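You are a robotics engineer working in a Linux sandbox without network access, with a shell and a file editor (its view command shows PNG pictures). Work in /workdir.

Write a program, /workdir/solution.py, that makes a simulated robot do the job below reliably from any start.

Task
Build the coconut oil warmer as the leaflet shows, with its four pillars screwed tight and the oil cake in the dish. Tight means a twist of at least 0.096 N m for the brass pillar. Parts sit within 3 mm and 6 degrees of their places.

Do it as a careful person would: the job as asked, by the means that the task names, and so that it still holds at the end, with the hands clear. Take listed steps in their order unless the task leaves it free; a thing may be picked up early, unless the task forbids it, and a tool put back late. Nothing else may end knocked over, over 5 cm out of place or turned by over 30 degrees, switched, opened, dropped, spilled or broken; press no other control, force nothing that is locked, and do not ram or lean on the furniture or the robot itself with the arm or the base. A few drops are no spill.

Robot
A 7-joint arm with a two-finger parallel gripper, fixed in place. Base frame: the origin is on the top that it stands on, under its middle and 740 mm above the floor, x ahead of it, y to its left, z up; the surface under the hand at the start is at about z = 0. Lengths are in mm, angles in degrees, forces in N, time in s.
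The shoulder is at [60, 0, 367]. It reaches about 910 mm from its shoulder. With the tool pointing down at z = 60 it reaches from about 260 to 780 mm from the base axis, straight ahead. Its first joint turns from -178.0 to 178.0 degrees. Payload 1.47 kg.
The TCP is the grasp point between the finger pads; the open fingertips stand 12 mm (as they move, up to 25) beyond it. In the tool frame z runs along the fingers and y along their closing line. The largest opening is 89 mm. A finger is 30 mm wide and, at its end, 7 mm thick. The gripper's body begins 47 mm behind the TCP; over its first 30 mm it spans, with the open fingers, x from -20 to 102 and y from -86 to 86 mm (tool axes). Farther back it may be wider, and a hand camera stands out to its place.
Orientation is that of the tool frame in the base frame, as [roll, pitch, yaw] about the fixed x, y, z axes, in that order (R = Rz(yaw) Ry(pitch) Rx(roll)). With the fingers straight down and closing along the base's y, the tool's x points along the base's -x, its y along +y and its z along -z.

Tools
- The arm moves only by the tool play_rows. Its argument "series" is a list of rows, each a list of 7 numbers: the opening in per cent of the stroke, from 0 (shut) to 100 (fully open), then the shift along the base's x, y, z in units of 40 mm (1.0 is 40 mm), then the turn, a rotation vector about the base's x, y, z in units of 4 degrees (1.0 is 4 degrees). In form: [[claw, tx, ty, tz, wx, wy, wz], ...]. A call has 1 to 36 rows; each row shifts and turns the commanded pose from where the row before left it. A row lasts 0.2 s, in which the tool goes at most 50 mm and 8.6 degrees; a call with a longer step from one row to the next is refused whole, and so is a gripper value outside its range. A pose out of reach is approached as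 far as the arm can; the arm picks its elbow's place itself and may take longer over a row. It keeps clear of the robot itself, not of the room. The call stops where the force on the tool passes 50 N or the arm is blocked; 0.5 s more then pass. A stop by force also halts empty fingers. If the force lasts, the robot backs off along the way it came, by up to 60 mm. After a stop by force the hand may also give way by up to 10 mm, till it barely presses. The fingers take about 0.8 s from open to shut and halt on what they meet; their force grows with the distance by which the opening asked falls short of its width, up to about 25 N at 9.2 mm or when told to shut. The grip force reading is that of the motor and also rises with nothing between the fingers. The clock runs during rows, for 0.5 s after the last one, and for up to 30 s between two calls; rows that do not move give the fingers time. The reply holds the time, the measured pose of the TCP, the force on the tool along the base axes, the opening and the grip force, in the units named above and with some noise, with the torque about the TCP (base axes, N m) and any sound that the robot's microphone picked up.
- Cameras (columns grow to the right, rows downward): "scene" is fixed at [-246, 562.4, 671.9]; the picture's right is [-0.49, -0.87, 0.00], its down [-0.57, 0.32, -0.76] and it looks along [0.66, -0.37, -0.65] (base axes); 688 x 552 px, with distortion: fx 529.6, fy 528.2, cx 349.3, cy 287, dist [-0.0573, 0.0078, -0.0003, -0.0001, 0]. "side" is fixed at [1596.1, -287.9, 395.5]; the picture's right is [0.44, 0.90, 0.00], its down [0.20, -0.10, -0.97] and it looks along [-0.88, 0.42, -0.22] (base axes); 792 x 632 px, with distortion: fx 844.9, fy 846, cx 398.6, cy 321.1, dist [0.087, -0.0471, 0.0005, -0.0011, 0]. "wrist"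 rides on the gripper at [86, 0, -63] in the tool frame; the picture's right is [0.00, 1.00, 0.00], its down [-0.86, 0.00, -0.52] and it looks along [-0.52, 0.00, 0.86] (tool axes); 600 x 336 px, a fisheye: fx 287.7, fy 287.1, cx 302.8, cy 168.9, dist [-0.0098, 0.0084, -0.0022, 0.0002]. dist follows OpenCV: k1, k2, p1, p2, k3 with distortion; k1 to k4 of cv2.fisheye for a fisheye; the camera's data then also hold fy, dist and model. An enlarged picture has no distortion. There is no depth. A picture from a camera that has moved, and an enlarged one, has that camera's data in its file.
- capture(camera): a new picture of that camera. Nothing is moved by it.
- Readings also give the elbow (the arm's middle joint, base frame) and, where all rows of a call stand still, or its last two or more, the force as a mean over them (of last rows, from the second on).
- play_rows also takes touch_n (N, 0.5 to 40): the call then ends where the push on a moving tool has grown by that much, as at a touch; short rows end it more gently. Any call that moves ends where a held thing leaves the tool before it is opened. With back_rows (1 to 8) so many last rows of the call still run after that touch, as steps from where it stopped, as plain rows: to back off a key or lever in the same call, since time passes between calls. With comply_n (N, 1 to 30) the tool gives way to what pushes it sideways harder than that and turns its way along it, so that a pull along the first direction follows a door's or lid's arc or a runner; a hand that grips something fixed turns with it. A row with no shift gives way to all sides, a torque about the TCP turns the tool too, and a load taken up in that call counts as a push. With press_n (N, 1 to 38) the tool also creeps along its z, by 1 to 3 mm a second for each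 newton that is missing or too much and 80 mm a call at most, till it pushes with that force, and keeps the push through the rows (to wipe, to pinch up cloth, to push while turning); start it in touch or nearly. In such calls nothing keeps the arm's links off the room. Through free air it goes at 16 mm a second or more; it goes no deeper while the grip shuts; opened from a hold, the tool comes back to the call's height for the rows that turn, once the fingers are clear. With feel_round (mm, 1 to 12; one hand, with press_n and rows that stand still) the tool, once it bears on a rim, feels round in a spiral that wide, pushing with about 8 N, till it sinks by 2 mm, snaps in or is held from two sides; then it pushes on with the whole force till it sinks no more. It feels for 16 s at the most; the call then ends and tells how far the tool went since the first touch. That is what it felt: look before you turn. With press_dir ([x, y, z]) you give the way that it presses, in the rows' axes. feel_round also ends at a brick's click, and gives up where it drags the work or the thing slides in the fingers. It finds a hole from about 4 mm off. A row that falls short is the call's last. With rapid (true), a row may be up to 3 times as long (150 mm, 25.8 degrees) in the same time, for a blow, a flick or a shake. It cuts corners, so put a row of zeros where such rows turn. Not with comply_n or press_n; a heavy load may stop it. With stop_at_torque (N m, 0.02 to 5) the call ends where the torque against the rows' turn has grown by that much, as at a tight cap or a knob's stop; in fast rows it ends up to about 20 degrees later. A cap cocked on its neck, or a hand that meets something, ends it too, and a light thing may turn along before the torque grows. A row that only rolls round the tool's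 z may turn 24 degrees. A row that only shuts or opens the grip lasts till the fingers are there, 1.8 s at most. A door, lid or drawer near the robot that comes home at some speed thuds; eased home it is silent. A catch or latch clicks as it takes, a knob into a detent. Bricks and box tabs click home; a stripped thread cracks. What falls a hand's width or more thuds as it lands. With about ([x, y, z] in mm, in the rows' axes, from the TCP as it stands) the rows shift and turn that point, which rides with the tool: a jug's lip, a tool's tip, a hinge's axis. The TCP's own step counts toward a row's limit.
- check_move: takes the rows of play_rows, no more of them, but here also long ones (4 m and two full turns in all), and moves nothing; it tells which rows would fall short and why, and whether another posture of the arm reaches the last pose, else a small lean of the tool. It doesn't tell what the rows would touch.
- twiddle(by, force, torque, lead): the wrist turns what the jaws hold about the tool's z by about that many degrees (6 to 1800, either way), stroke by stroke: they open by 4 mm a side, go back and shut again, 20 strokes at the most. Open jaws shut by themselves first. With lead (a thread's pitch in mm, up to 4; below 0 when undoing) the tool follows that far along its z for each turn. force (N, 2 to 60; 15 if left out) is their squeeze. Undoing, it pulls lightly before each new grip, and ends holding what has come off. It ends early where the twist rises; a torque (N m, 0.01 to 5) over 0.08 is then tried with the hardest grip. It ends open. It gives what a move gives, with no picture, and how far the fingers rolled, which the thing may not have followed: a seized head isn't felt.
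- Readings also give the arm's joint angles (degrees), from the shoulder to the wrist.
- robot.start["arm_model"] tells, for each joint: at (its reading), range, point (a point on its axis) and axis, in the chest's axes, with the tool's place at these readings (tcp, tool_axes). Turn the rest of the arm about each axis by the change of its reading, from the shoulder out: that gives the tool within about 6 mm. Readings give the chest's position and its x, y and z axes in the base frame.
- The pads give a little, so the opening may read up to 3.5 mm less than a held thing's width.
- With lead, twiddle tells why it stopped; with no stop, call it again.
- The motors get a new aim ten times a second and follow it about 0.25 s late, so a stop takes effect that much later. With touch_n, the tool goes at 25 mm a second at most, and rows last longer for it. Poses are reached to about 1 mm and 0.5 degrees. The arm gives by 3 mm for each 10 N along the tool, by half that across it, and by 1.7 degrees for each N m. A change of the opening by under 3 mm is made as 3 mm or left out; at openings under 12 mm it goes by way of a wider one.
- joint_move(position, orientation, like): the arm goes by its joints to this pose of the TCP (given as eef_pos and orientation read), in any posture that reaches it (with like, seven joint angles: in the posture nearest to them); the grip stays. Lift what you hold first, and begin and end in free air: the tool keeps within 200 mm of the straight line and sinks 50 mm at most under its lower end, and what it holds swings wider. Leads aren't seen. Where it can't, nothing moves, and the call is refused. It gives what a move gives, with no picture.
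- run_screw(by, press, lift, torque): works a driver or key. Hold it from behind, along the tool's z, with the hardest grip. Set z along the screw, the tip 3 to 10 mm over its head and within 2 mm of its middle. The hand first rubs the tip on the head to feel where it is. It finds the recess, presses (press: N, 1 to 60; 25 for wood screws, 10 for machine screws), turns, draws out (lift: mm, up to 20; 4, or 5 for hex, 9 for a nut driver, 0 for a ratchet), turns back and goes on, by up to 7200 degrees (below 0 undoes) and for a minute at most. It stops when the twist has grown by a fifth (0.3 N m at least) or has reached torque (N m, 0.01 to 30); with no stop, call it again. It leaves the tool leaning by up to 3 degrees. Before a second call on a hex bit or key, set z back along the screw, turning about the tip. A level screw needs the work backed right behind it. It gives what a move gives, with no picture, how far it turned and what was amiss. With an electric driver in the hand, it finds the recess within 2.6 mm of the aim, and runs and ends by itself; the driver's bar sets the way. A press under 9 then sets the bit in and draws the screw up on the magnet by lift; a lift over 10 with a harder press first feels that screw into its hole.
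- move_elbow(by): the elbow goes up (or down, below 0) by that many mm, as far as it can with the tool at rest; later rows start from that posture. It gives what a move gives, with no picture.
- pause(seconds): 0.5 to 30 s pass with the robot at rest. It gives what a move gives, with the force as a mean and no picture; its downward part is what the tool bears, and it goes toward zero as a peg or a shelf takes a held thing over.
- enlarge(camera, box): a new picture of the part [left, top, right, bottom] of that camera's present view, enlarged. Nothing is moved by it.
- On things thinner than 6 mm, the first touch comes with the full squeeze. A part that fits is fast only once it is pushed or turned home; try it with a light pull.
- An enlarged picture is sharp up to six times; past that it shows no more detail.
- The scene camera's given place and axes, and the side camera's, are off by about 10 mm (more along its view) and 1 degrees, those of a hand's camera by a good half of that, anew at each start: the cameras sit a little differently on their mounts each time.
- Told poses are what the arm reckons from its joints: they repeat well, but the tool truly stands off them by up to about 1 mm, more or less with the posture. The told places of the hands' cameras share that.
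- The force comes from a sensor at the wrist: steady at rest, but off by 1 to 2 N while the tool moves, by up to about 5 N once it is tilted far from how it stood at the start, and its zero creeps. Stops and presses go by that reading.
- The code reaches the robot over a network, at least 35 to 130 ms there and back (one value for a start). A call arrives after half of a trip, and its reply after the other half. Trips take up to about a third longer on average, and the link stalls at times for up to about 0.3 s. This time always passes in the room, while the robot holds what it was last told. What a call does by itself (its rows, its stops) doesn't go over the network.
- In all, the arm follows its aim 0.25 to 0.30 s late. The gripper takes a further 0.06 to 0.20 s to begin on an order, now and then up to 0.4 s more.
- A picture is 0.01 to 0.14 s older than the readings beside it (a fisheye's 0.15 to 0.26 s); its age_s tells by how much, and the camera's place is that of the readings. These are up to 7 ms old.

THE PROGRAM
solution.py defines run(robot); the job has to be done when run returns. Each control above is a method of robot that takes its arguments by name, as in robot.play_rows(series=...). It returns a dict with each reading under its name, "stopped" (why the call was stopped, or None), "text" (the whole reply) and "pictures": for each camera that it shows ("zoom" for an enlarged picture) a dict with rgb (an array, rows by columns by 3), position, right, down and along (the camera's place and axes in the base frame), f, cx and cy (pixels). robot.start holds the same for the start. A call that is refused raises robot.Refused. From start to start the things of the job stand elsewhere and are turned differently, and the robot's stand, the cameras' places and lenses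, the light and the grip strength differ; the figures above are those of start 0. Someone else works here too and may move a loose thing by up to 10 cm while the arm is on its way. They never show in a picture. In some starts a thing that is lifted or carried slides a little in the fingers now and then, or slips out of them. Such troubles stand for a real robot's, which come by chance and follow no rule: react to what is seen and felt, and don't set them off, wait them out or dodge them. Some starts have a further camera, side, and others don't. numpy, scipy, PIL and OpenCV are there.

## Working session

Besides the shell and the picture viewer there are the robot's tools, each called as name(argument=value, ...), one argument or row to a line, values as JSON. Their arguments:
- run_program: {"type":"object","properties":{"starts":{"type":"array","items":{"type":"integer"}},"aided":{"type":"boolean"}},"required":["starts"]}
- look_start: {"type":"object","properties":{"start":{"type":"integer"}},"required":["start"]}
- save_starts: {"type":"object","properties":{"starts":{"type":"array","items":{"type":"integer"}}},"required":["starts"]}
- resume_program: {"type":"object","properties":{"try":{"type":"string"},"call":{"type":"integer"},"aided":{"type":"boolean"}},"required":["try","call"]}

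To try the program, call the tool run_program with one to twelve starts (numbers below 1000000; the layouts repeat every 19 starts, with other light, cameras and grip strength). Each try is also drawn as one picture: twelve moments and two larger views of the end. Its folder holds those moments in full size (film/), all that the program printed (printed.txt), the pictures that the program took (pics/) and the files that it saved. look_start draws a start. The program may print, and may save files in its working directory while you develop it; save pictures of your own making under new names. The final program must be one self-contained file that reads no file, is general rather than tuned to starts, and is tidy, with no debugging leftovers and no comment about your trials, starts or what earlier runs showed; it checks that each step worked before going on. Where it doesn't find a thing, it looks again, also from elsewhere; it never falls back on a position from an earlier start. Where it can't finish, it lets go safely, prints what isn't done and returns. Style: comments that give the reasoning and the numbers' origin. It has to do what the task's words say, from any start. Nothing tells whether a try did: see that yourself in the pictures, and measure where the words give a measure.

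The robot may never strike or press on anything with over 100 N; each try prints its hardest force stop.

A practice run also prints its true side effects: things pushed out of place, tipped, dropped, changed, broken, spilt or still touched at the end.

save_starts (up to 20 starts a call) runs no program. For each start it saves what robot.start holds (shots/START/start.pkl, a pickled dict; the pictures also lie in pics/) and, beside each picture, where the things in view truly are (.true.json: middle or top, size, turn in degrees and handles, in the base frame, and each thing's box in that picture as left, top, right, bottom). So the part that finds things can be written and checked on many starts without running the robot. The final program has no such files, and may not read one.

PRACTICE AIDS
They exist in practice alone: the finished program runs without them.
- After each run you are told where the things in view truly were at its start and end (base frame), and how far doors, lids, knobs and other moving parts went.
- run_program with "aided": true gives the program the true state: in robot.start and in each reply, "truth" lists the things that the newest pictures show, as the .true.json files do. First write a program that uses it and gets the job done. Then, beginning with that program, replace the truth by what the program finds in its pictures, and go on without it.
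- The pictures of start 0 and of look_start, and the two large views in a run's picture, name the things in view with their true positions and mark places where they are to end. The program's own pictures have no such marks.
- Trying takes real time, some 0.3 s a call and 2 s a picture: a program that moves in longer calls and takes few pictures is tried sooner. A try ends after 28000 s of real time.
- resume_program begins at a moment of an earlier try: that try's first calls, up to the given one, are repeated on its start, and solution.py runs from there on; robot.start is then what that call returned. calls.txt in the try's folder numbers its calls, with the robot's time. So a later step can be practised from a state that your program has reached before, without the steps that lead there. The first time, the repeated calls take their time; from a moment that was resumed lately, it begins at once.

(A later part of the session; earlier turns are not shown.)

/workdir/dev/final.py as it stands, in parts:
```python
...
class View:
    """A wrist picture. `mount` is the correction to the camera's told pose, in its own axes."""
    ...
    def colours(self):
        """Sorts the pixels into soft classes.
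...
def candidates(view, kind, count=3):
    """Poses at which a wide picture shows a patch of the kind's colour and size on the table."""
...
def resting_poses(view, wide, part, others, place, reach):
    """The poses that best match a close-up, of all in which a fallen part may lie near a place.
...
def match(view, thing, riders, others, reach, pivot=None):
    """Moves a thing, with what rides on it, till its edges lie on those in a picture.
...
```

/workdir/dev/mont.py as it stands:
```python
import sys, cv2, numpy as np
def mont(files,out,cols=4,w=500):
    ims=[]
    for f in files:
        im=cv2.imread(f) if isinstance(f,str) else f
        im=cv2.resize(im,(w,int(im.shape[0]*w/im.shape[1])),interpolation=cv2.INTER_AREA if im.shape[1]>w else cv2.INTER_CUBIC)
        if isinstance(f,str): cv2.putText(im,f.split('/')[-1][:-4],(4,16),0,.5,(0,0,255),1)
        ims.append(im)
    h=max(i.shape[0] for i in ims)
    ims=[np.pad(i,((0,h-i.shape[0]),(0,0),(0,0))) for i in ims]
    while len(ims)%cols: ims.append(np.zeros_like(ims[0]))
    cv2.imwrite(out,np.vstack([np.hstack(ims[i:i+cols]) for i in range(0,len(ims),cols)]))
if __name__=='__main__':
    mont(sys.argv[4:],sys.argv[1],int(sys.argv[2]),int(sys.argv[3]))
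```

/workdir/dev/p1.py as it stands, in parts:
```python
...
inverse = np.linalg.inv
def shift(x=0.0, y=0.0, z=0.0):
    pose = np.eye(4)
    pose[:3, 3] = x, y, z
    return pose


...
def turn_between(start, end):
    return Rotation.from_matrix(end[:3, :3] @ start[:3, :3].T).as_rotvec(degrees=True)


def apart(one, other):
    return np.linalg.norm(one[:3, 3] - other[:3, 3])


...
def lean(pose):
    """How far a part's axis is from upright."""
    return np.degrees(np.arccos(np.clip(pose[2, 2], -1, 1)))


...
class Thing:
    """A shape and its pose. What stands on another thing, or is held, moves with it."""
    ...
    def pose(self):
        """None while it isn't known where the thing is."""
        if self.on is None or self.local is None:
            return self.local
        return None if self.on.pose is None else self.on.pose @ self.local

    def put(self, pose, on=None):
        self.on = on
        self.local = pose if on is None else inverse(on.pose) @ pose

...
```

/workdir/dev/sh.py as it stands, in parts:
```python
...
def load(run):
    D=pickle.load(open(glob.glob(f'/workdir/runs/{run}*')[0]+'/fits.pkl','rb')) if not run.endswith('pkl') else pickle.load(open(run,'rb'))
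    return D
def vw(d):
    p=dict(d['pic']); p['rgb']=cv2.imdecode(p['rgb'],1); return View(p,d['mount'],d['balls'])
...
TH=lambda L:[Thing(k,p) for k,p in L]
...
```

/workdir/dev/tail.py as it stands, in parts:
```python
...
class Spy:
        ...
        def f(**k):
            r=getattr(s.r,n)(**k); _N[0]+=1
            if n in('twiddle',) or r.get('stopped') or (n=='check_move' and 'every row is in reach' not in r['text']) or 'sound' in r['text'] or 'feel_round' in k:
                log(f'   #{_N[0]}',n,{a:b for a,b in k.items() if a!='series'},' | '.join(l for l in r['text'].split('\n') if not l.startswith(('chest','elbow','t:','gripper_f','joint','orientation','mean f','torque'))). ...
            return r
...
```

```bash
cd /workdir/runs; grep -h " pick \(cake\|tealight\|cup\|lid\|chimney\|dish\) " 01[79]_start*/log.txt | awk '{print $4, $(NF-3),$(NF-2)}' | sort | awk '{a[$1]=a[$1]" "$2"/"$3} END{for(k in a) print k,a[k]}'; grep -n -i "cake" 017_start3/log.txt | cut -c1-200; ls 017_start3; cat 017_start3/printed.txt | head
```

```text
cake  w38.4/g1.6 w38.7/g1.7 w38.7/g17.5 w38.8/g16.8 w38.8/g18.0 w38.8/g2.3 w38.8/g24.7 w38.9/g18.1 w38.9/g2.5 w38.9/g2.8 w38.9/g23.7 w55.7/g0.0 w56.0/g0.0 w56.0/g0.0
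dish  w56.4/g24.4 w57.1/g27.1 w57.5/g28.3 w57.6/g24.6 w57.6/g25.9 w57.6/g26.9 w57.6/g27.4 w57.6/g27.8 w57.7/g22.1 w57.7/g26.8 w57.9/g27.3
chimney  w56.8/g28.1 w57.3/g28.2 w57.6/g24.9 w57.6/g25.4 w57.6/g25.4 w57.6/g27.3 w57.6/g27.6 w57.6/g27.7 w57.7/g27.0 w58.0/g21.7 w58.0/g26.5
tealight  w36.0/g24.8 w36.4/g26.6 w36.7/g24.4 w36.7/g25.4 w36.7/g28.1 w36.8/g26.4 w37.1/g21.8 w37.1/g27.3 w37.2/g28.0 w37.2/g28.2 w37.3/g27.4
lid  w15.5/g26.9 w15.6/g24.6 w15.6/g25.0 w15.6/g25.8 w15.6/g27.4 w15.6/g27.7 w15.6/g27.8 w15.6/g28.0 w15.7/g22.0 w15.7/g26.4 w15.7/g27.5
cup  w41.9/g27.9 w42.0/g27.3 w42.8/g25.7 w42.8/g26.3 w42.8/g27.7 w43.1/g27.0 w43.2/g21.7 w43.2/g24.7 w43.2/g24.8 w43.2/g27.4 w43.2/g28.1
18:  49.2    #41 fit cake 0.67 d [ 1.01 -3.92  0.  ] rot [0. 0. 0.] at [221.  246.1   0. ]
20:  56.1    #46 fit cake 0.98 d [ 0.04 -1.8   0.  ] rot [0. 0. 0.] at [830.  178.2   0. ]
21:  56.1 #46 prepare {'slate': (421, 105, -173), 'plate': (209, 136, 8), 'rack': (585, 292, -160), 'cup': (441, 367, 0), 'chimney': (294, 322, 0), 'dish': (688, 120, 0), 'lid': (191, -5, 0), 'tealigh
163: 912.6 #432 choose_grasp cake [789.  13.  36.  -3.  25.  -0.] open 56 theta 25 (1s)
164: 920.3    #437 fit cake 1.00 d [ 0.21 -1.12  0.  ] rot [0. 0. 0.] at [830.2 177.1   0. ]
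165: 932.0    #445 fit cake HELD 0.96 d [-0.45 -0.1   0.52] rot [-0.05 -0.58  0.  ] at [830.4 176.5  29.5]
166: 932.0 #445 pick cake [790.  13.  65.  -3.  25.   0.] w38.8 g16.8 e24 (21s)
167: 932.0 #446 choose_seating cake [402.  15. 166.   1.  26.   0.] fall 20  (5s)
168: 940.0    #450 fit cake HELD 0.96 d [ 0.41  0.09 -0.71] rot [-1.01 -2.38 -0.  ] at [449.3 104.1 210.1]
171: 952.7 #460 lower cake True off [-0.27  0.86 21.05] lean 0.2 F [0.0, 1.9, 1.8] (15s)
173: 958.6    #466 fit cake 1.00 d [ 0.25 -1.1   0.  ] rot [ 0.  0. -0.] at [448.8 104.6 110. ]
174: 958.6 #466 advance cake DONE off [-0.02 -0.24  0.  ] (4s)
calls.txt
film
film.png
fits.pkl
log.txt
pics
printed.txt
solution.py
states.pkl
sim 1101.1 real 1467
```

```bash
cd /workdir/runs; for s in 9 23 27; do echo == $s; grep -n -B6 -A14 "TROUBLE" 019_start$s/log.txt | cut -c1-230 | head -48; done
```

```text
== 9
113- 675.6    #239 fit slate 0.92 d [ 0.22 -0.54  0.  ] rot [0.   0.   0.06] at [424.9 302.5   0. ]
114- 675.6    #240 fit pillar 0.98 d [0.13 0.22 0.  ] rot [0.09 0.24 0.  ] at [371.6 233.6  20. ]
115- 675.6 #240 advance pillar DONE off [-0.21  0.15  0.  ] (3s)
116- 675.6 #241 choose_grasp cup [308.  25.  30.   5.  -0.  -0.] open 59.4 theta 0 (1s)
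117- 683.7    #246 fit cup 1.00 d [-0.46  0.66  0.  ] rot [0. 0. 0.] at [338.2 132.9   0. ]
118- 684.7    #248 play_rows {'touch_n': 6} eef_pos: [338.0, 133.6, 34.8] | wrist_force: [0.1, -0.4, 1.0] | width: 59.2 | stopped in row 17: TOUCH
119: 688.9 #248 pick TROUBLE the fingers met something on their way down
120- 698.3    #255 fit slate 0.84 d [-0.07  0.05  0.  ] rot [0.   0.   0.05] at [424.9 302.5   0. ]
121- 698.3    #256 fit plate 0.92 d [-0.35  0.39  0.  ] rot [ 0.    0.   -0.03] at [210.1 148.3  12. ]
122- 698.3    #257 fit rack 0.94 d [ 0.01 -1.    0.  ] rot [ 0.    0.   -0.05] at [485.7  70.7   0. ]
123- 698.3    #258 fit cup 0.04 d [-4.13 -0.16  0.  ] rot [0. 0. 0.] at [334.1 132.8   0. ]
124- 698.3    #259 fit lid 0.88 d [-0.39  0.51  0.  ] rot [0. 0. 0.] at [341.   28.2   0. ]
125- 698.3 #259 recover [436.  26. 400.  -0.  17.   0.] w88.7 g0.0 e-67 (17s)
126- 702.7    #265 fit cup 0.99 d [-1.61 -3.93  0.  ] rot [0. 0. 0.] at [328.4  91.1   0. ]
127- 702.7    #265 fit chimney 0.14 d [7.8  1.23 0.  ] rot [0. 0. 0.] at [337.8  96.2   0. ]
128- 702.7 #266 choose_grasp cup [283.  19.  30.  61.  -0.  -0.] open 59.4 theta 0 (1s)
129- 707.8    #270 fit cup 1.00 d [0.07 0.35 0.  ] rot [0. 0. 0.] at [328.5  91.4   0. ]
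130- 719.2    #278 fit cup HELD 0.98 d [ 0.57  0.04 -0.29] rot [ 0.08 -0.18 -0.  ] at [328.5  91.8  30.3]
131- 719.2 #278 pick cup [284.  19.  60.  61.   0.   0.] w43.2 g24.7 e34 (21s)
132- 719.2 #279 choose_seating cup [454.  37.  50. -33.   0.   0.] fall 0  (1s)
133- 728.9    #286 fit cup HELD 0.97 d [ 0.09 -0.04  0.06] rot [ 0.13  0.08 -0.  ] at [421.7 274.6  99.9]
== 23
164- 889.4    #408 fit slate 0.85 d [-0.11 -0.04  0.  ] rot [0.   0.   0.01] at [431.8  80.8   0. ]
165- 889.4    #409 fit plate 0.85 d [-0.23 -0.14  0.  ] rot [ 0.    0.   -0.11] at [426.3 108.5  98. ]
166- 889.4 #409 advance plate DONE off [-0.31  0.15  0.  ] (4s)
167- 889.4 #410 choose_grasp dish [361.  65.  43.  -5.  -0.  -0.] open 74 theta 0 (1s)
168- 896.8    #415 fit dish 1.00 d [1.02 0.56 0.  ] rot [0. 0. 0.] at [214.8 326.6   0. ]
169- 897.9    #417 play_rows {'touch_n': 6} eef_pos: [214.3, 327.5, 58.6] | wrist_force: [-0.1, 0.3, 1.5] | width: 74.3 | stopped in row 16: TOUCH
170: 901.7 #417 pick TROUBLE the fingers met something on their way down
171- 910.3    #423 fit rack 0.86 d [ 0.08 -0.64  0.  ] rot [0.   0.   0.08] at [239.6 174.5   0. ]
172- 910.3    #424 fit dish 0.09 d [ -9.55 -17.77   0.  ] rot [0. 0. 0.] at [205.2 308.9   0. ]
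173- 910.3    #425 fit cake 0.87 d [0.62 0.45 0.  ] rot [0. 0. 0.] at [ 87.3 341.    0. ]
174- 910.3 #425 recover [457.  65. 400.  -0.  20.  -0.] w88.3 g0.1 e28 (15s)
175- 913.1    #430 fit dish 0.69 d [-2.2  -1.86  6.57] rot [-1.22 16.01 -0.  ] at [260.7 286.7  44.6]
176- 913.1    #430 fit dish 0.66 d [ 5.04 -8.78  8.44] rot [-10.22   0.99   0.  ] at [239.6 292.2  39.4]
177- 913.1    #430 fit dish 0.70 d [ 3.1  -4.48 -4.34] rot [-11.46   1.15  -0.  ] at [255.4 273.3  11.7]
178- 913.1    #430 fit dish 0.91 d [ 0.05  2.47 -7.65] rot [ 1.03 -1.63 -0.  ] at [258.7 289.1  48.9]
179- 913.1    #431 fit dish 0.91 d [ 2.89  1.02 -5.74] rot [-0.49 -1.31 -0.  ] at [258.7 287.8  47. ]
180- 913.1    #431 fit dish 0.74 d [1.95 3.62 6.63] rot [2.37 5.2  0.  ] at [261.2 278.3  42.8]
181- 913.1    #431 fit dish 0.69 d [-0.97 -0.4  -1.87] rot [ -9.61 -12.99   0.  ] at [238.4 301.6  50.6]
182- 913.1 #431 spot_fallen dish not found (13s)
183- 925.1    #436 fit dish 0.82 d [ 0.44 -0.76  0.  ] rot [0. 0. 0.] at [260.4 289.2   0. ]
184- 925.1    #436 fit lid 0.49 d [ 14.49 -16.38   0.  ] rot [0. 0. 0.] at [274.5 273.6   0. ]
--
195- 968.6    #471 fit slate 0.84 d [-0.33 -0.04  0.  ] rot [0.   0.   0.05] at [431.7  81.1   0. ]
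196- 968.6    #472 fit dish 1.00 d [-0.47  0.06  0.  ] rot [0. 0. 0.] at [426.2 108.2  96. ]
197- 968.6 #472 advance dish DONE off [ 0.01 -0.36  0.  ] (4s)
198- 968.6 #473 choose_grasp cake [342.  85.  34.   5.  -0.  -0.] open 56 theta 0 (1s)
199- 976.2    #478 fit cake 0.90 d [0.11 1.07 0.  ] rot [0. 0. 0.] at [ 87.5 342.1   0. ]
200- 983.9    #484 play_rows {} eef_pos: [86.5, 341.4, 33.7] | wrist_force: [0.5, 0.4, 0.5] | width: 38.9 | stopped in row 1: the held thing left the tool; the commanded pose is now the measured one
201: 986.9 #485 pick TROUBLE the fingers closed to 41.6 mm on the cake
202- 996.8    #492 fit cake 0.82 d [-0.17 -0.66  0.  ] rot [0. 0. 0.] at [ 87.3 341.4   0. ]
203- 996.8 #492 recover [450.  85. 401.   0.  19.  -0.] w88.8 g0.0 e47 (10s)
204- 996.8 #493 choose_grasp cake [343.  85.  34.   5.  -0.  -0.] open 56 theta 0 (1s)
205-1001.3    #497 fit cake 0.88 d [-0.16  0.85  0.  ] rot [0. 0. 0.] at [ 87.1 342.3   0. ]
206-1010.1    #503 play_rows {} eef_pos: [86.4, 341.0, 47.8] | wrist_force: [0.4, 0.1, -0.4] | width: 37.5 | stopped in row 3: the held thing left the tool; the commanded pose is now the measured one
207:1011.2 #503 pick TROUBLE a move was stopped: stopped in row 3: the held thing left the tool; the commanded pose is 
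208-1015.6 #505 recover [342.  85. 128.   5.   0.  -0.] w37.5 g0.1 e-3 (4s)
209-1020.7    #511 fit cake 0.82 d [2.65 1.92 0.  ] rot [0. 0. 0.] at [ 87.6 341.9   0. ]
210-1020.7 #512 choose_grasp cake [343.  85.  34.   5.  -0.  -0.] open 56 theta 0 (1s)
211-1025.5    #516 fit cake 0.88 d [-0.05  0.5   0.  ] rot [0. 0. 0.] at [ 87.6 342.4   0. ]
212-1036.7    #524 fit cake HELD 0.88 d [-1.05  0.36  0.65] rot [ 0.43 -0.26 -0.  ] at [ 87.4 341.7  29. ]
213-1036.7 #524 pick cake [344.  85.  63.   5.  -0.   0.] w38.9 g2.5 e-42 (19s)
214-1036.7 #525 choose_seating cake [382.  17. 163.   4.   0.  -0.] fall 19  (4s)
215-1044.5    #529 fit cake HELD 0.94 d [ 0.64 -0.14 -0.56] rot [0.45 1.2  0.  ] at [425.8 108.5 209.6]
216-1044.5    #530 fit slate 0.83 d [ 0.3  -0.04  0.  ] rot [ 0.    0.   -0.04] at [432.  81.   0.]
217-1044.5    #531 fit dish 0.98 d [-0.2   0.11  0.  ] rot [0. 0. 0.] at [426.3 108.3  96. ]
218-1054.5 #537 lower cake True off [ 0.2   0.11 19.53] lean 0.1 F [0.4, 0.3, -0.1] (10s)
219-1060.4    #542 fit slate 0.82 d [-0.16  0.05  0.  ] rot [ 0.  0. -0.] at [431.8  81.1   0. ]
220-1060.4    #543 fit cake 0.93 d [-1.2   0.71  0.  ] rot [0. 0. 0.] at [425.1 109.2 110. ]
== 27
114- 685.7 #251 screw_down pillar [ 542.  -51.  182. -123.   -0.    0.] w28.2 g0.0 e91 (142s)
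115- 685.7    #252 fit slate 0.90 d [ 0.25 -0.17  0.  ] rot [ 0.    0.   -0.01] at [ 377.  -339.3    0. ]
116- 685.7    #253 fit pillar 0.90 d [-0.23 -0.22  0.  ] rot [-0.16  0.1   0.  ] at [ 399.2 -423.6   20. ]
117- 685.7 #253 advance pillar DONE off [ 0.32 -0.    0.  ] (4s)
118- 685.7 #254 choose_grasp cup [498. -31.  30.   1.  -0.  -0.] open 59.4 theta 0 (1s)
119- 695.1    #259 fit cup 0.94 d [-0.28 -0.14  0.  ] rot [0. 0. 0.] at [ 487.7 -254.9    0. ]
120: 703.7 #264 pick TROUBLE the fingers closed to 0.0 mm on the cup
121- 712.2    #270 fit slate 0.88 d [-0.1 -0.1  0. ] rot [ 0.    0.   -0.07] at [ 376.8 -339.4    0. ]
122- 712.2    #271 fit cup 0.00 d [-0. -0.  0.] rot [0. 0. 0.] at [ 487.7 -254.9    0. ]
123- 712.2 #271 recover [512. -31. 400.  -0.  27.   0.] w89.0 g0.1 e-21 (11s)
124- 715.1    #276 fit cup 0.98 d [-2.51  2.04  0.  ] rot [0. 0. 0.] at [ 527.5 -178.     0. ]
125- 715.1    #276 fit chimney 0.22 d [ 4.13 -0.14  0.  ] rot [0. 0. 0.] at [ 534.1 -180.1    0. ]
126- 715.1 #277 choose_grasp cup [500. -21.  30.   1.  -0.  -0.] open 59.4 theta 0 (1s)
127- 720.1    #281 fit cup 0.99 d [-0.19 -0.21  0.  ] rot [0. 0. 0.] at [ 527.3 -178.2    0. ]
128- 734.3    #292 fit cup HELD 0.94 d [ 0.57 -0.13 -0.39] rot [-0.06 -0.29 -0.  ] at [ 527.8 -178.2   30.6]
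129- 734.3 #292 pick cup [500. -21.  60.   1.   0.   0.] w41.9 g27.9 e26 (24s)
130- 734.3 #293 choose_seating cup [491. -47.  49.   3.   0.   0.] fall 0  (1s)
131- 741.0    #298 fit cup HELD 0.92 d [ 0.05 -0.02 -0.04] rot [0.03 0.03 0.  ] at [ 397.3 -358.7   99.3]
132- 741.0    #299 fit slate 0.89 d [-0.12 -0.01  0.  ] rot [0.   0.   0.06] at [ 376.7 -339.4    0. ]
133- 747.5    #304 play_rows {'touch_n': 4} eef_pos: [396.0, -359.6, 49.4] | wrist_force: [0.0, 0.2, 0.3] | width: 41.9 | stopped in row 7: TOUCH
134- 749.5 #304 lower cup True off [ 0.07 -0.35  0.43] lean 0.1 F [0.0, 0.2, 0.3] (14s)
```

```bash
cd /workdir/dev; ls ../runs/019_start23/pics | sed -n 1,400p | grep -v json | awk -F_ '$1+0>=100 && $1+0<=112' | head -30; grep -n "^ *42[5-9]\|^ *43[0-6]" ../runs/019_start23/calls.txt | cut -c1-160; python3 sh.py 019_start23 3 600 424 430 436
```

```text
425:425 910.9 s enlarge
426:426 911.2 s check_move
427:427 912.0 s play_rows
428:428 913.1 s pause
429:429 913.2 s capture
430:430 913.5 s enlarge
431:431 917.1 s enlarge
432:432 920.3 s check_move
433:433 924.0 s play_rows
434:434 925.1 s pause
435:435 925.2 s capture
436:436 925.4 s enlarge
```

View /workdir/v/a.png

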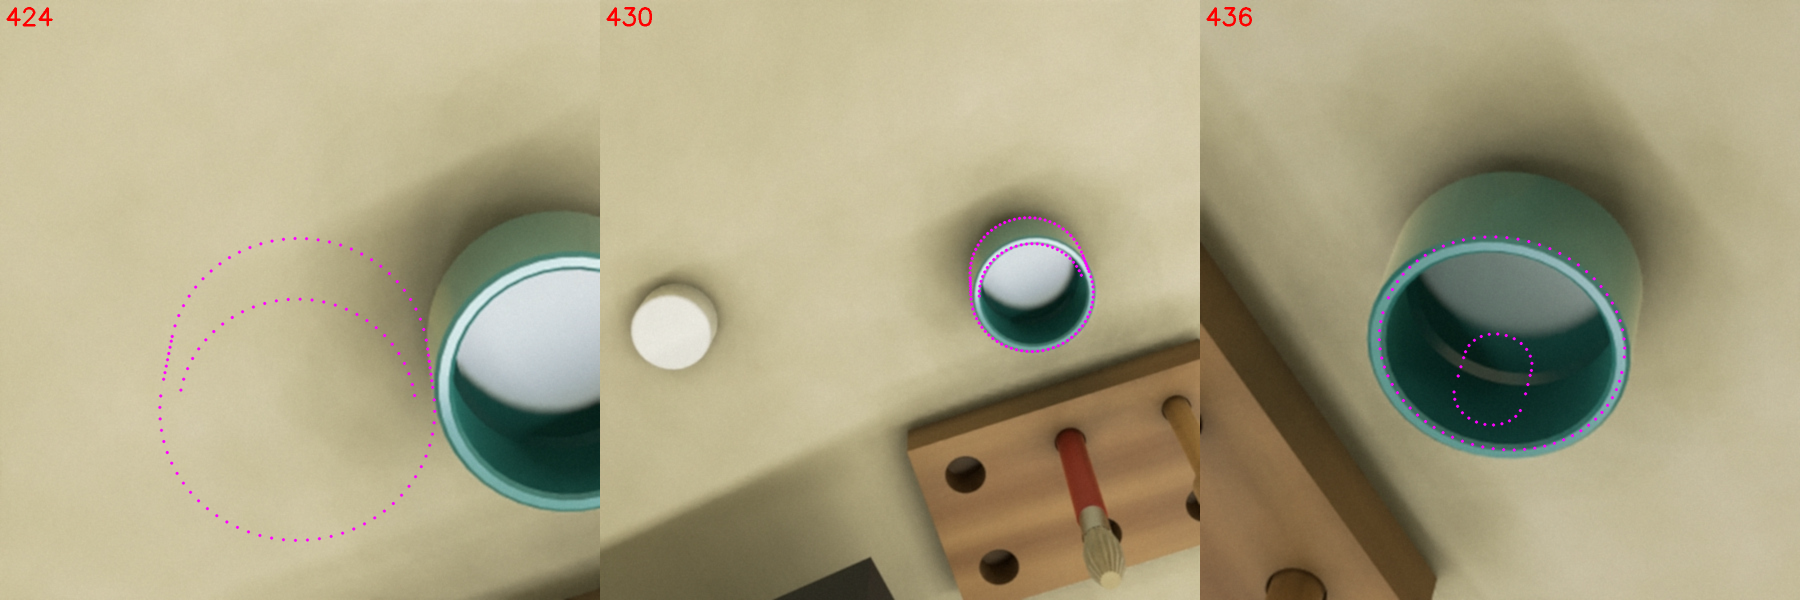

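```bash
cd /workdir/dev; ls ../runs/019_start23/pics | grep -v json | tr '\n' ' ' | cut -c1-1500; echo; grep -h "slipped\|held thing left" ../runs/01[5-9]*/log.txt | grep -v cake | cut -c1-200 | head -20; grep -l "thud" ../runs/01[5-9]*/log.txt
```

```text
000_scene.png 000_side.png 000_wrist.png 008_wrist.png 009_zoom.png 014_zoom.png 019_zoom.png 023_zoom.png 028_zoom.png 034_zoom.png 039_wrist.png 040_zoom.png 041_zoom.png 042_zoom.png 043_zoom.png 044_zoom.png 049_wrist.png 050_zoom.png 051_zoom.png 056_wrist.png 061_wrist.png 066_wrist.png 067_zoom.png 074_zoom.png 075_zoom.png 088_zoom.png 097_zoom.png 098_zoom.png 1011_zoom.png 1012_zoom.png 1017_zoom.png 1018_zoom.png 1031_zoom.png 1032_zoom.png 1037_zoom.png 1045_zoom.png 1050_zoom.png 1051_zoom.png 1056_zoom.png 113_zoom.png 115_zoom.png 120_zoom.png 132_zoom.png 133_zoom.png 141_zoom.png 142_zoom.png 154_zoom.png 161_zoom.png 162_zoom.png 173_zoom.png 174_zoom.png 179_zoom.png 192_zoom.png 193_zoom.png 199_zoom.png 200_zoom.png 209_zoom.png 214_zoom.png 215_zoom.png 226_zoom.png 227_zoom.png 232_zoom.png 243_zoom.png 244_zoom.png 251_zoom.png 252_zoom.png 261_zoom.png 269_zoom.png 270_zoom.png 280_zoom.png 281_zoom.png 286_zoom.png 301_zoom.png 302_zoom.png 308_zoom.png 316_zoom.png 322_zoom.png 323_zoom.png 335_zoom.png 336_zoom.png 343_zoom.png 354_zoom.png 360_zoom.png 361_zoom.png 362_zoom.png 374_zoom.png 375_zoom.png 381_zoom.png 389_zoom.png 397_zoom.png 398_zoom.png 411_zoom.png 412_zoom.png 418_zoom.png 426_zoom.png 433_zoom.png 434_zoom.png 447_zoom.png 448_zoom.png 454_zoom.png 462_zoom.png 463_zoom.png 464_zoom.png 468_wrist.png 469_zoom.png 470_zoom.png 475_wrist.png 476_zoom.png 481_zoom.png 491_zoom.png 497_zoom.png 498_zoom.png 499_zoom.png 511_zoom.p

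 234.3    #111 play_rows {} eef_pos: [378.3, 202.8, 137.3] | wrist_force: [-0.2, 0.3, 1.5] | width: 0.0 | stopped in row 7: the held thing left the tool; the commanded pose is now the measured one
 236.3 #111 lower TROUBLE a move was stopped: stopped in row 7: the held thing left the tool; the commanded pose is now the measured one
 236.3 END Trouble('a move was stopped: stopped in row 7: the held thing left the tool; the commanded pose is now the measured one') ['run:1273', 'run:1224', 'build:1220', 'mount_part:1191', 'place:11
 905.2    #438 play_rows {} eef_pos: [43.6, 371.9, 34.2] | wrist_force: [0.2, -0.3, 0.2] | width: 38.9 | stopped in row 1: the held thing left the tool; the commanded pose is now the measured one
 928.6    #457 play_rows {} eef_pos: [43.4, 372.6, 34.0] | wrist_force: [0.2, -0.1, -0.2] | width: 38.9 | stopped in row 1: the held thing left the tool; the commanded pose is now the measured one
 931.6    #459 play_rows {} eef_pos: [43.5, 371.9, 61.9] | wrist_force: [-0.1, -0.8, 0.3] | width: 37.9 | stopped in row 6: the held thing left the tool; the commanded pose is now the measured one
 933.3 #459 pick TROUBLE a move was stopped: stopped in row 6: the held thing left the tool; the commanded pose is 
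 959.6    #463 play_rows {} eef_pos: [697.9, 313.7, 34.2] | wrist_force: [-0.8, 0.1, -0.8] | width: 38.8 | stopped in row 1: the held thing left the tool; the commanded pose is now the measured one
 983.9    #484 play_rows {} eef_pos: [86.5, 341.4, 33.7] | wrist_force: [0.5, 0.4, 0.5] | width: 38.9 | stopped in row 1: the held thing left the tool; the commanded pose is now the measured one
1010.1    #503 play_rows {} eef_pos: [86.4, 341.0, 47.8] | wrist_force: [0.4, 0.1, -0.4] | width: 37.5 | stopped in row 3: the held thing left the tool; the commanded pose is now the measured one
1011.2 #503 pick TROUBLE a move was stopped: stopped in row 3: the held thing left the tool; the commanded pose is 
```

```bash
cd /workdir/dev; cat > t11.py <<'E'
from sh import *
import json,time
from PIL import Image
D={d['id']:d for d in load('019_start23')}
d=D[430]; v=vw(d); f=d['fits'][0]; others=TH([o for o in f['others'] if o[0]!='hand'])
j=json.load(open('/workdir/runs/019_start23/pics/468_wrist.json')); print({k:j[k] for k in j if k not in('right','down')})
j['rgb']=np.array(Image.open('/workdir/runs/019_start23/pics/468_wrist.png').convert('RGB'))
wide=View(j,d['mount'],d['balls'])
part=Thing('dish'); t=time.time()
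for p in resting_poses(v,wide,part,others,np.array([214.8,326.6,0]),44):
    part.put(p); s=match(v,part,[],others,[4,4,4,10,10,0],p@shift(z=part.height/2)); print(p[:3,3],round(lean(p)),'->',part.pose[:3,3],round(lean(part.pose)),s)
print(time.time()-t)
part.put(shift(214.8,326.6)); print(match(v,part,[],others,[100,100,0,0,0,0]),part.pose[:3,3])
im=np.hstack([j['rgb'][...,::-1],cv2.cvtColor((wide.colours()['teal']*255).astype(np.uint8),cv2.COLOR_GRAY2BGR)]); cv2.imwrite('/workdir/v/a.png',im)
print([ (c[:3,3]) for c in candidates(wide,'dish')])
E
python3 t11.py
```

```text
{'position': [281.4, 467.1, 489.1], 'along': [-0.083, -0.1774, -0.9806], 'f': 287.7, 'cx': 302.8, 'cy': 168.9, 'fy': 287.1, 'dist': [-0.0098, 0.0084, -0.0022, 0.0002], 'model': 'fisheye', 'age_s': 0.185}
[258.8  281.87  49.64] 155 -> [260.48 278.97  44.3 ] 148 0.6307692307692307
[262.14 294.66  49.64] 155 -> [260.14 289.7   47.7 ] 162 0.5111111111111111
[240.55 301.46  48.68] 130 -> [238.58 295.9   36.54] 121 0.8153846153846154
[239.38 287.08  48.68] 130 -> [242.62 288.75  42.41] 141 0.6060606060606061
[254.48 287.46   5.69] 15 -> [260.03 289.77   3.73] 3 0.956140350877193
[258.8 286.6  41.3] 180 -> [258.75 289.13  48.97] 178 0.9122807017543859
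3.1253647804260254
0.8947368421052632 [260.01 289.38   0.  ]
[]
```

View /workdir/v/a.png

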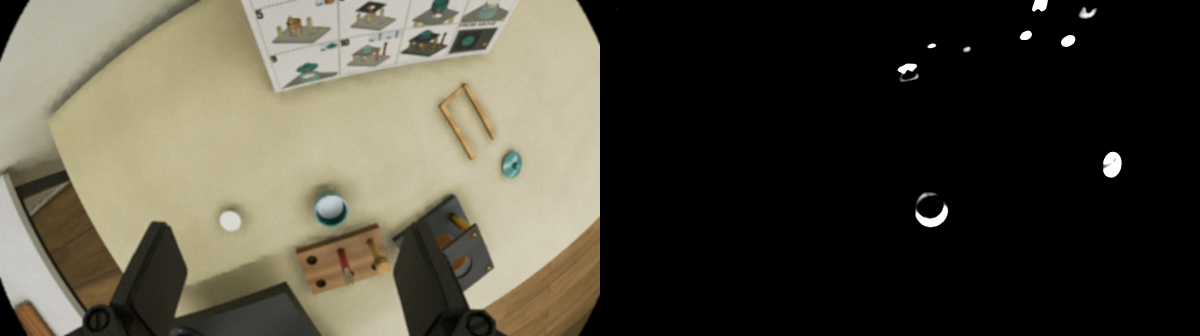

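```bash
cd /workdir/dev; cat > t12.py <<'E'
from sh import *
for r in [r.split('/')[-1] for r in sorted(glob.glob('/workdir/runs/01[1-9]_start*'))]:
    try: D=load(r)
    except Exception as e: continue
    n=0;out=[]
    for d in D:
        fs=[f for f in d['fits'] if f.get('held')]
        if not fs: continue
        n+=1; f=max(fs,key=lambda f:f['s']); L0=inverse(d['hand'])@f['p0']; L1=inverse(d['hand'])@f['p1']
        if f['kind']!='brush' and (apart(L0,L1)>2 or np.linalg.norm(turn_between(L0,L1))>4 or f['s']<.65): out.append(f"{d['id']} {f['kind']} {f['s']:.2f} {L1[:3,3]-L0[:3,3]} {turn_between(L0,L1)}")
    print(r,n,*out,sep='\n    ' if out else ' ')
E
python3 t12.py
```

```text
011_start0
    18
    266 tealight 0.96 [ 1.96  0.76 -0.7 ] [ 0.33 -0.07 -0.  ]
    272 tealight 0.96 [ 1.93 -0.02 -0.62] [ 0.3  -0.02  0.  ]
    299 chimney 0.90 [2.06 0.68 0.14] [ 0.05 -0.07  0.  ]
    305 chimney 0.93 [2.04 0.03 0.18] [ 0.04 -0.09 -0.  ]
011_start12 0
011_start18 0
011_start3 0
011_start5
    18
    232 cup 0.95 [ 2.01 -0.28 -0.52] [-0.06 -0.03 -0.  ]
    238 cup 0.95 [ 2.    0.04 -0.54] [-0.09 -0.03  0.  ]
    262 tealight 1.00 [ 2.81 -0.35 -0.42] [ 0.51  1.06 -0.  ]
    268 tealight 0.97 [ 2.96 -0.03 -0.56] [ 0.75  1.1  -0.  ]
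    302 chimney 0.92 [ 1.95 -0.13 -0.45] [ 0.04 -0.16 -0.  ]
011_start6
    11
    149 pillar 0.89 [-1.01  2.21 -0.02] [-1.13  0.28 -0.  ]
    168 pillar 0.98 [-3.84 -0.03 -2.06] [-1.01 -2.25 -0.  ]
    216 pillar 0.91 [-1.49  2.23  0.17] [-1.07 -0.39  0.  ]
015_start0 4
015_start12 10
015_start18
    2
    64 pillar 0.93 [18.69  0.54  0.56] [-0.47 18.27 -0.  ]
015_start3 15
015_start5 1
015_start6 1
016_start18
    18
    427 dish 0.99 [-1.04  1.65  0.45] [-2.81 -0.83 -0.  ]
016_start3 18
016_start5 19
016_start6
    23
    339 tealight 0.86 [ 0.31 -0.22 -1.16] [-0.14 -4.23  0.  ]
    346 tealight 1.00 [ 0.45 -0.    0.05] [-0.06  4.35 -0.  ]
017_start13 26
017_start2
    26
    171 pillar 0.93 [-0.75 -0.5  18.96] [ 0.33  0.18 -0.  ]
017_start3
    27
    300 tealight 0.92 [-0.86 -0.1  -0.16] [ 0.11 -4.55  0.  ]
    306 tealight 0.97 [ 0.93 -0.02 -0.46] [-0.61  4.45  0.  ]
017_start6
    28
    314 tealight 0.99 [ 0.51  0.   -0.1 ] [-0.09  4.27  0.  ]
017_start7 26
017_start9
    2
    60 pillar 0.93 [ 3.65  0.67 -3.85] [-0.72  2.53  0.  ]
018_start13 0
019_start0 28
019_start12
    31
    296 tealight 0.86 [-0.38  0.37  0.23] [-0.87 -4.43 -0.  ]
    302 tealight 0.91 [0.74 0.02 1.1 ] [0.46 4.14 0.  ]
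019_start20
    27
    304 tealight 0.84 [-1.3   0.35  0.11] [-0.53 -4.79 -0.  ]
    310 tealight 0.92 [ 1.47  0.01 -0.91] [ 0.08  4.74 -0.  ]
019_start23
    52
    75 pillar 0.91 [-3.35 -0.49 15.  ] [ 0.7  -0.54  0.  ]
    82 pillar 0.97 [0.88 0.38 1.83] [-0.29  0.93  0.  ]
019_start27 28
019_start9 44
```

```bash
cd /workdir/runs; tail -22 015_start0/log.txt | cut -c1-250; echo; sed -n '/#6[0-9] /,/#8[0-9] /p' 015_start18/log.txt | cut -c1-220 | head -12; echo; grep -n -B4 -A12 "#171 " 017_start2/log.txt | cut -c1-220;  echo; grep -n -B4 -A12 "#75 fit" 019_start23/log.txt | cut -c1-220
```

```text
  75.6 #59 choose_seating pillar -> (49.73111726538593, 0.0)  (1s)
  81.4    #63 fit pillar HELD 0.97 d [ 0.18  0.05 -0.11] rot [-0.07  0.04 -0.  ] at [470.3 198.7 104.3]
  81.4    #64 fit slate 0.95 d [-0.07 -0.02  0.  ] rot [0.   0.   0.02] at [424.6 218.9   0. ]
  87.9    #70 play_rows {'touch_n': 4} eef_pos: [470.1, 199.2, 104.5] | wrist_force: [0.0, -1.0, 0.2] | width: 18.0 | stopped in row 8: TOUCH
  90.4 #70 lower pillar -> True off [0.16 0.02 0.24] lean 0.1 F [0.0, -1.0, 0.2] (14s)
  91.6 #71 place pillar -> True [455.  26. 104.   2.  -0.  -1.] w27.1 g0.0 e20 (31s)
  99.2    #78 fit slate 0.92 d [0.01 0.03 0.  ] rot [0.   0.   0.02] at [424.6 218.9   0. ]
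 107.4    #85 twiddle {'by': 1800, 'force': 15, 'torque': 0.16, 'lead': 1} eef_pos: [471.5, 198.6, 102.7] | wrist_force: [0.0, -0.1, 0.2] | width: 28.1 | fingers rolled: 1090.0 | strokes: 7
 169.7    #86 twiddle {'by': 1800, 'force': 15, 'torque': 0.16, 'lead': 1} eef_pos: [470.9, 199.1, 101.0] | wrist_force: [-0.1, -0.4, -0.2] | width: 28.3 | fingers rolled: 308.0 | strokes: 4 | stopped: the twist at the wrist rose to the torque asked 
 208.6    #90 fit slate 0.89 d [ 0.2 -0.3  0. ] rot [ 0.    0.   -0.11] at [424.8 218.6   0. ]
 208.6    #91 fit pillar 0.95 d [-0.17  0.44  0.  ] rot [0. 0. 0.] at [469.9 199.3  20. ]
 208.6 #91 mount_part pillar -> None  (202s)
 208.6 #92 choose_grasp pillar -> (60, 0, 34)  (2s)
 217.5    #96 fit rack 0.77 d [-0.11 -0.37  0.  ] rot [ 0.    0.   -0.21] at [188.1 314.5   0. ]
 226.1    #102 fit pillar HELD 0.89 d [-0.2  -0.33  0.09] rot [ 0.75 -0.38 -0.  ] at [196.7 287.3   5. ]
 228.1 #103 pick pillar -> None [319.  65. 116.  14.  -0.   0.] w17.6 g24.8 e1 (22s)
 228.1 #104 choose_seating pillar -> (60.018011424270284, 0.0)  (1s)
 232.9    #108 fit pillar HELD 0.92 d [0.19 0.38 0.89] rot [-0.35 -0.36 -0.  ] at [379.  201.8 103.5]
 232.9    #109 fit slate 0.92 d [0.2  0.22 0.  ] rot [ 0.    0.   -0.01] at [425.  218.8   0. ]
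 234.3    #111 play_rows {} eef_pos: [378.3, 202.8, 137.3] | wrist_force: [-0.2, 0.3, 1.5] | width: 0.0 | stopped in row 7: the held thing left the tool; the commanded pose is now the measured one
 236.3 #111 lower TROUBLE a move was stopped: stopped in row 7: the held thing left the tool; the commanded pose is now the measured one
 236.3 END Trouble('a move was stopped: stopped in row 7: the held thing left the tool; the commanded pose is now the measured one') ['run:1273', 'run:1224', 'build:1220', 'mount_part:1191', 'place:1148', 'lower:1115', 'go:700']

  76.4 #60 choose_seating pillar -> (379.926910688456, 0.0)  (1s)
  81.8    #64 fit pillar HELD 0.63 d [ 8.47  1.28 -4.35] rot [-1.55  3.46  0.  ] at [452.6 237.8 109.5]
  81.8    #64 fit pillar HELD 0.93 d [18.69  0.54  0.56] rot [-0.47 18.27  0.  ] at [461.8 243.7 106.4]
  81.8    #65 fit slate 0.90 d [-0.1   0.06  0.  ] rot [ 0.  0. -0.] at [464.2 281.1   0. ]
  88.7    #70 play_rows {'touch_n': 4} eef_pos: [452.6, 240.3, 104.9] | wrist_force: [0.2, -0.5, -1.0] | width: 17.7 | stopped in row 7: TOUCH
  90.8 #70 lower pillar -> True off [-0.41 -0.19  0.76] lean 0.2 F [0.2, -0.5, -1.0] (11s)
  91.8 #71 place pillar -> True [460.  31. 105.  -2.  -9.   0.] w27.3 g0.0 e-34 (24s)
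  99.4    #78 fit slate 0.89 d [ 0.14 -0.09  0.  ] rot [ 0.    0.   -0.03] at [464.3 281.    0. ]
 105.3    #82 twiddle {'by': 1800, 'force': 15, 'torque': 0.16, 'lead': 1} eef_pos: [445.6, 236.2, 103.5] | wrist_force: [0.4, -0.2, 0.1] | width: 28.5 | fingers rolled: 1080.0 | strokes: 7

59- 374.9 #154 advance pillar DONE off [0.01 0.35 0.  ] (3s)
60- 374.9 #155 choose_grasp pillar [639.  26.  86.  23.  -0.  -0.] open 34 theta 0 (1s)
61- 382.2    #159 fit rack 0.87 d [ 0.13 -0.19  0.  ] rot [0.   0.   0.09] at [675.3 237.6   0. ]
62- 382.2    #160 fit pillar 0.89 d [-0.4  -0.69  0.  ] rot [-0.6   0.29 -0.  ] at [633.6 284.3   5. ]
63: 396.3    #171 fit pillar HELD 0.56 d [ 0.2  -0.51  7.83] rot [ 0.38  1.88 -0.  ] at [633.4 284.1  27.3]
64: 396.3    #171 fit pillar HELD 0.93 d [-0.75 -0.5  18.96] rot [ 0.33  0.18 -0.  ] at [632.8 283.5  16.1]
65: 396.3 #171 pick pillar [639.  26. 116.  23.   1.   0.] w18.1 g27.2 e-16 (22s)
66- 396.3 #172 choose_seating pillar [445.  27. 124.  -4.  -0.  -0.] fall 0  (0s)
67- 402.6    #177 fit pillar HELD 0.94 d [ 1.47  0.37 -0.15] rot [-0.26  1.03  0.  ] at [457.5 200.5 104.8]
68- 402.6    #178 fit slate 0.90 d [ 0.08 -0.11  0.  ] rot [0. 0. 0.] at [433.4 284.8   0. ]
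69- 408.6    #183 play_rows {'touch_n': 4} eef_pos: [457.9, 200.3, 123.6] | wrist_force: [0.3, 0.1, -2.5] | width: 18.1 | stopped in row 8: TOUCH
70- 410.9 #183 lower pillar True off [-0.3  -0.21 -0.08] lean 0.0 F [0.3, 0.1, -2.5] (8s)
71- 417.1    #188 fit slate 0.90 d [0.23 0.26 0.  ] rot [0.  0.  0.1] at [433.6 285.1   0. ]
72- 417.1    #189 fit pillar 0.93 d [-0.18 -0.19  0.  ] rot [0. 0. 0.] at [456.  200.8  24. ]
73- 420.7    #194 fit slate 0.90 d [-0.05 -0.17  0.  ] rot [0.   0.   0.01] at [433.5 284.9   0. ]
74- 426.8    #198 twiddle {'by': 1800, 'force': 15, 'torque': 0.16, 'lead': 1} eef_pos: [457.0, 199.9, 102.0] | wrist_force: [-0.1, -0.3, -0.2] | width: 27.9 | fingers rolled: 1090.0 | strokes: 7
75- 488.2    #199 twiddle {'by': 1800, 'force': 15, 'torque': 0.16, 'lead': 1} eef_pos: [456.7, 199.6, 101.5] | wrist_force: [-0.2, -0.1, -0.3] | width: 27.9 | fingers rolled: 310.0 | strokes: 4 | stopped: the twist at t
76- 527.2 #202 screw_down pillar [ 444.   27.  181. -127.   -0.   -0.] w27.9 g0.0 e16 (115s)
77- 527.2    #203 fit slate 0.86 d [0.21 0.12 0.  ] rot [ 0.    0.   -0.07] at [433.7 285.1   0. ]

40-  73.3    #58 check_move {} would fall short: row 9, 10, 11 (row 9: the arm would meet the robot's body; short by 6.0 mm and 0.0 degrees; no clear posture reaches the last pose from here; it does with the tool turned 
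41-  73.3 #59 choose_grasp pillar [193.  52.  87. 151.  10.  -0.] open 34 theta 10 (2s)
42-  80.9    #63 fit rack 0.71 d [0.23 1.41 0.  ] rot [0.   0.   0.05] at [238.9 175.4   0. ]
43-  80.9    #64 fit pillar 0.77 d [ 0.42 -0.04  0.  ] rot [-0.18 -0.29 -0.  ] at [180.3 154.2   5. ]
44:  95.0    #75 fit pillar HELD 0.60 d [ 0.07 -0.16 13.07] rot [0.07 5.79 0.  ] at [178.1 153.1  22.2]
45:  95.0    #75 fit pillar HELD 0.91 d [-3.35 -0.49 15.  ] rot [ 0.7  -0.54  0.  ] at [181.  154.   19.7]
46-  95.0 #75 pick pillar [195.  52. 116. 151.  10.   0.] w17.7 g28.3 e-18 (29s)
47-  95.0 #76 choose_seating pillar [428.  10. 121.   1.  10.  -1.] fall 0  (1s)
48- 110.5    #82 fit pillar HELD 0.97 d [0.88 0.38 1.83] rot [-0.29  0.93  0.  ] at [481.6  70.7 103.2]
49- 110.5    #83 fit slate 0.93 d [-0.22 -0.04  0.  ] rot [0.   0.   0.01] at [432.5  81.1   0. ]
50- 118.9    #91 play_rows {'touch_n': 4} eef_pos: [481.3, 72.0, 122.0] | wrist_force: [0.0, -0.2, 0.0] | width: 17.7 | stopped in row 8: TOUCH
51- 121.2 #91 lower pillar True off [ 0.64 -0.23 -0.21] lean 0.3 F [0.0, -0.2, 0.0] (15s)
52- 127.4    #96 fit slate 0.90 d [0.39 0.1  0.  ] rot [0.   0.   0.15] at [432.9  81.2   0. ]
53- 127.4    #97 fit pillar 0.81 d [-0.04  0.11  0.  ] rot [-0.2  -0.02 -0.  ] at [481.4  71.6  24. ]
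54- 131.2    #102 fit slate 0.89 d [-0.14  0.1   0.  ] rot [0. 0. 0.] at [432.8  81.3   0. ]
55- 137.4    #106 twiddle {'by': 1800, 'force': 15, 'torque': 0.16, 'lead': 1} eef_pos: [480.7, 71.6, 102.0] | wrist_force: [0.1, 0.1, 0.0] | width: 28.1 | fingers rolled: 1100.0 | strokes: 7
56- 199.4    #107 twiddle {'by': 1800, 'force': 15, 'torque': 0.16, 'lead': 1} eef_pos: [480.6, 70.9, 100.4] | wrist_force: [0.3, 0.3, 0.2] | width: 28.1 | fingers rolled: 310.0 | strokes: 4 | stopped: the twist at the w
57- 238.5 #110 screw_down pillar [ 427.   10.  180. -127.   -0.   -0.] w28.1 g0.0 e17 (143s)
```

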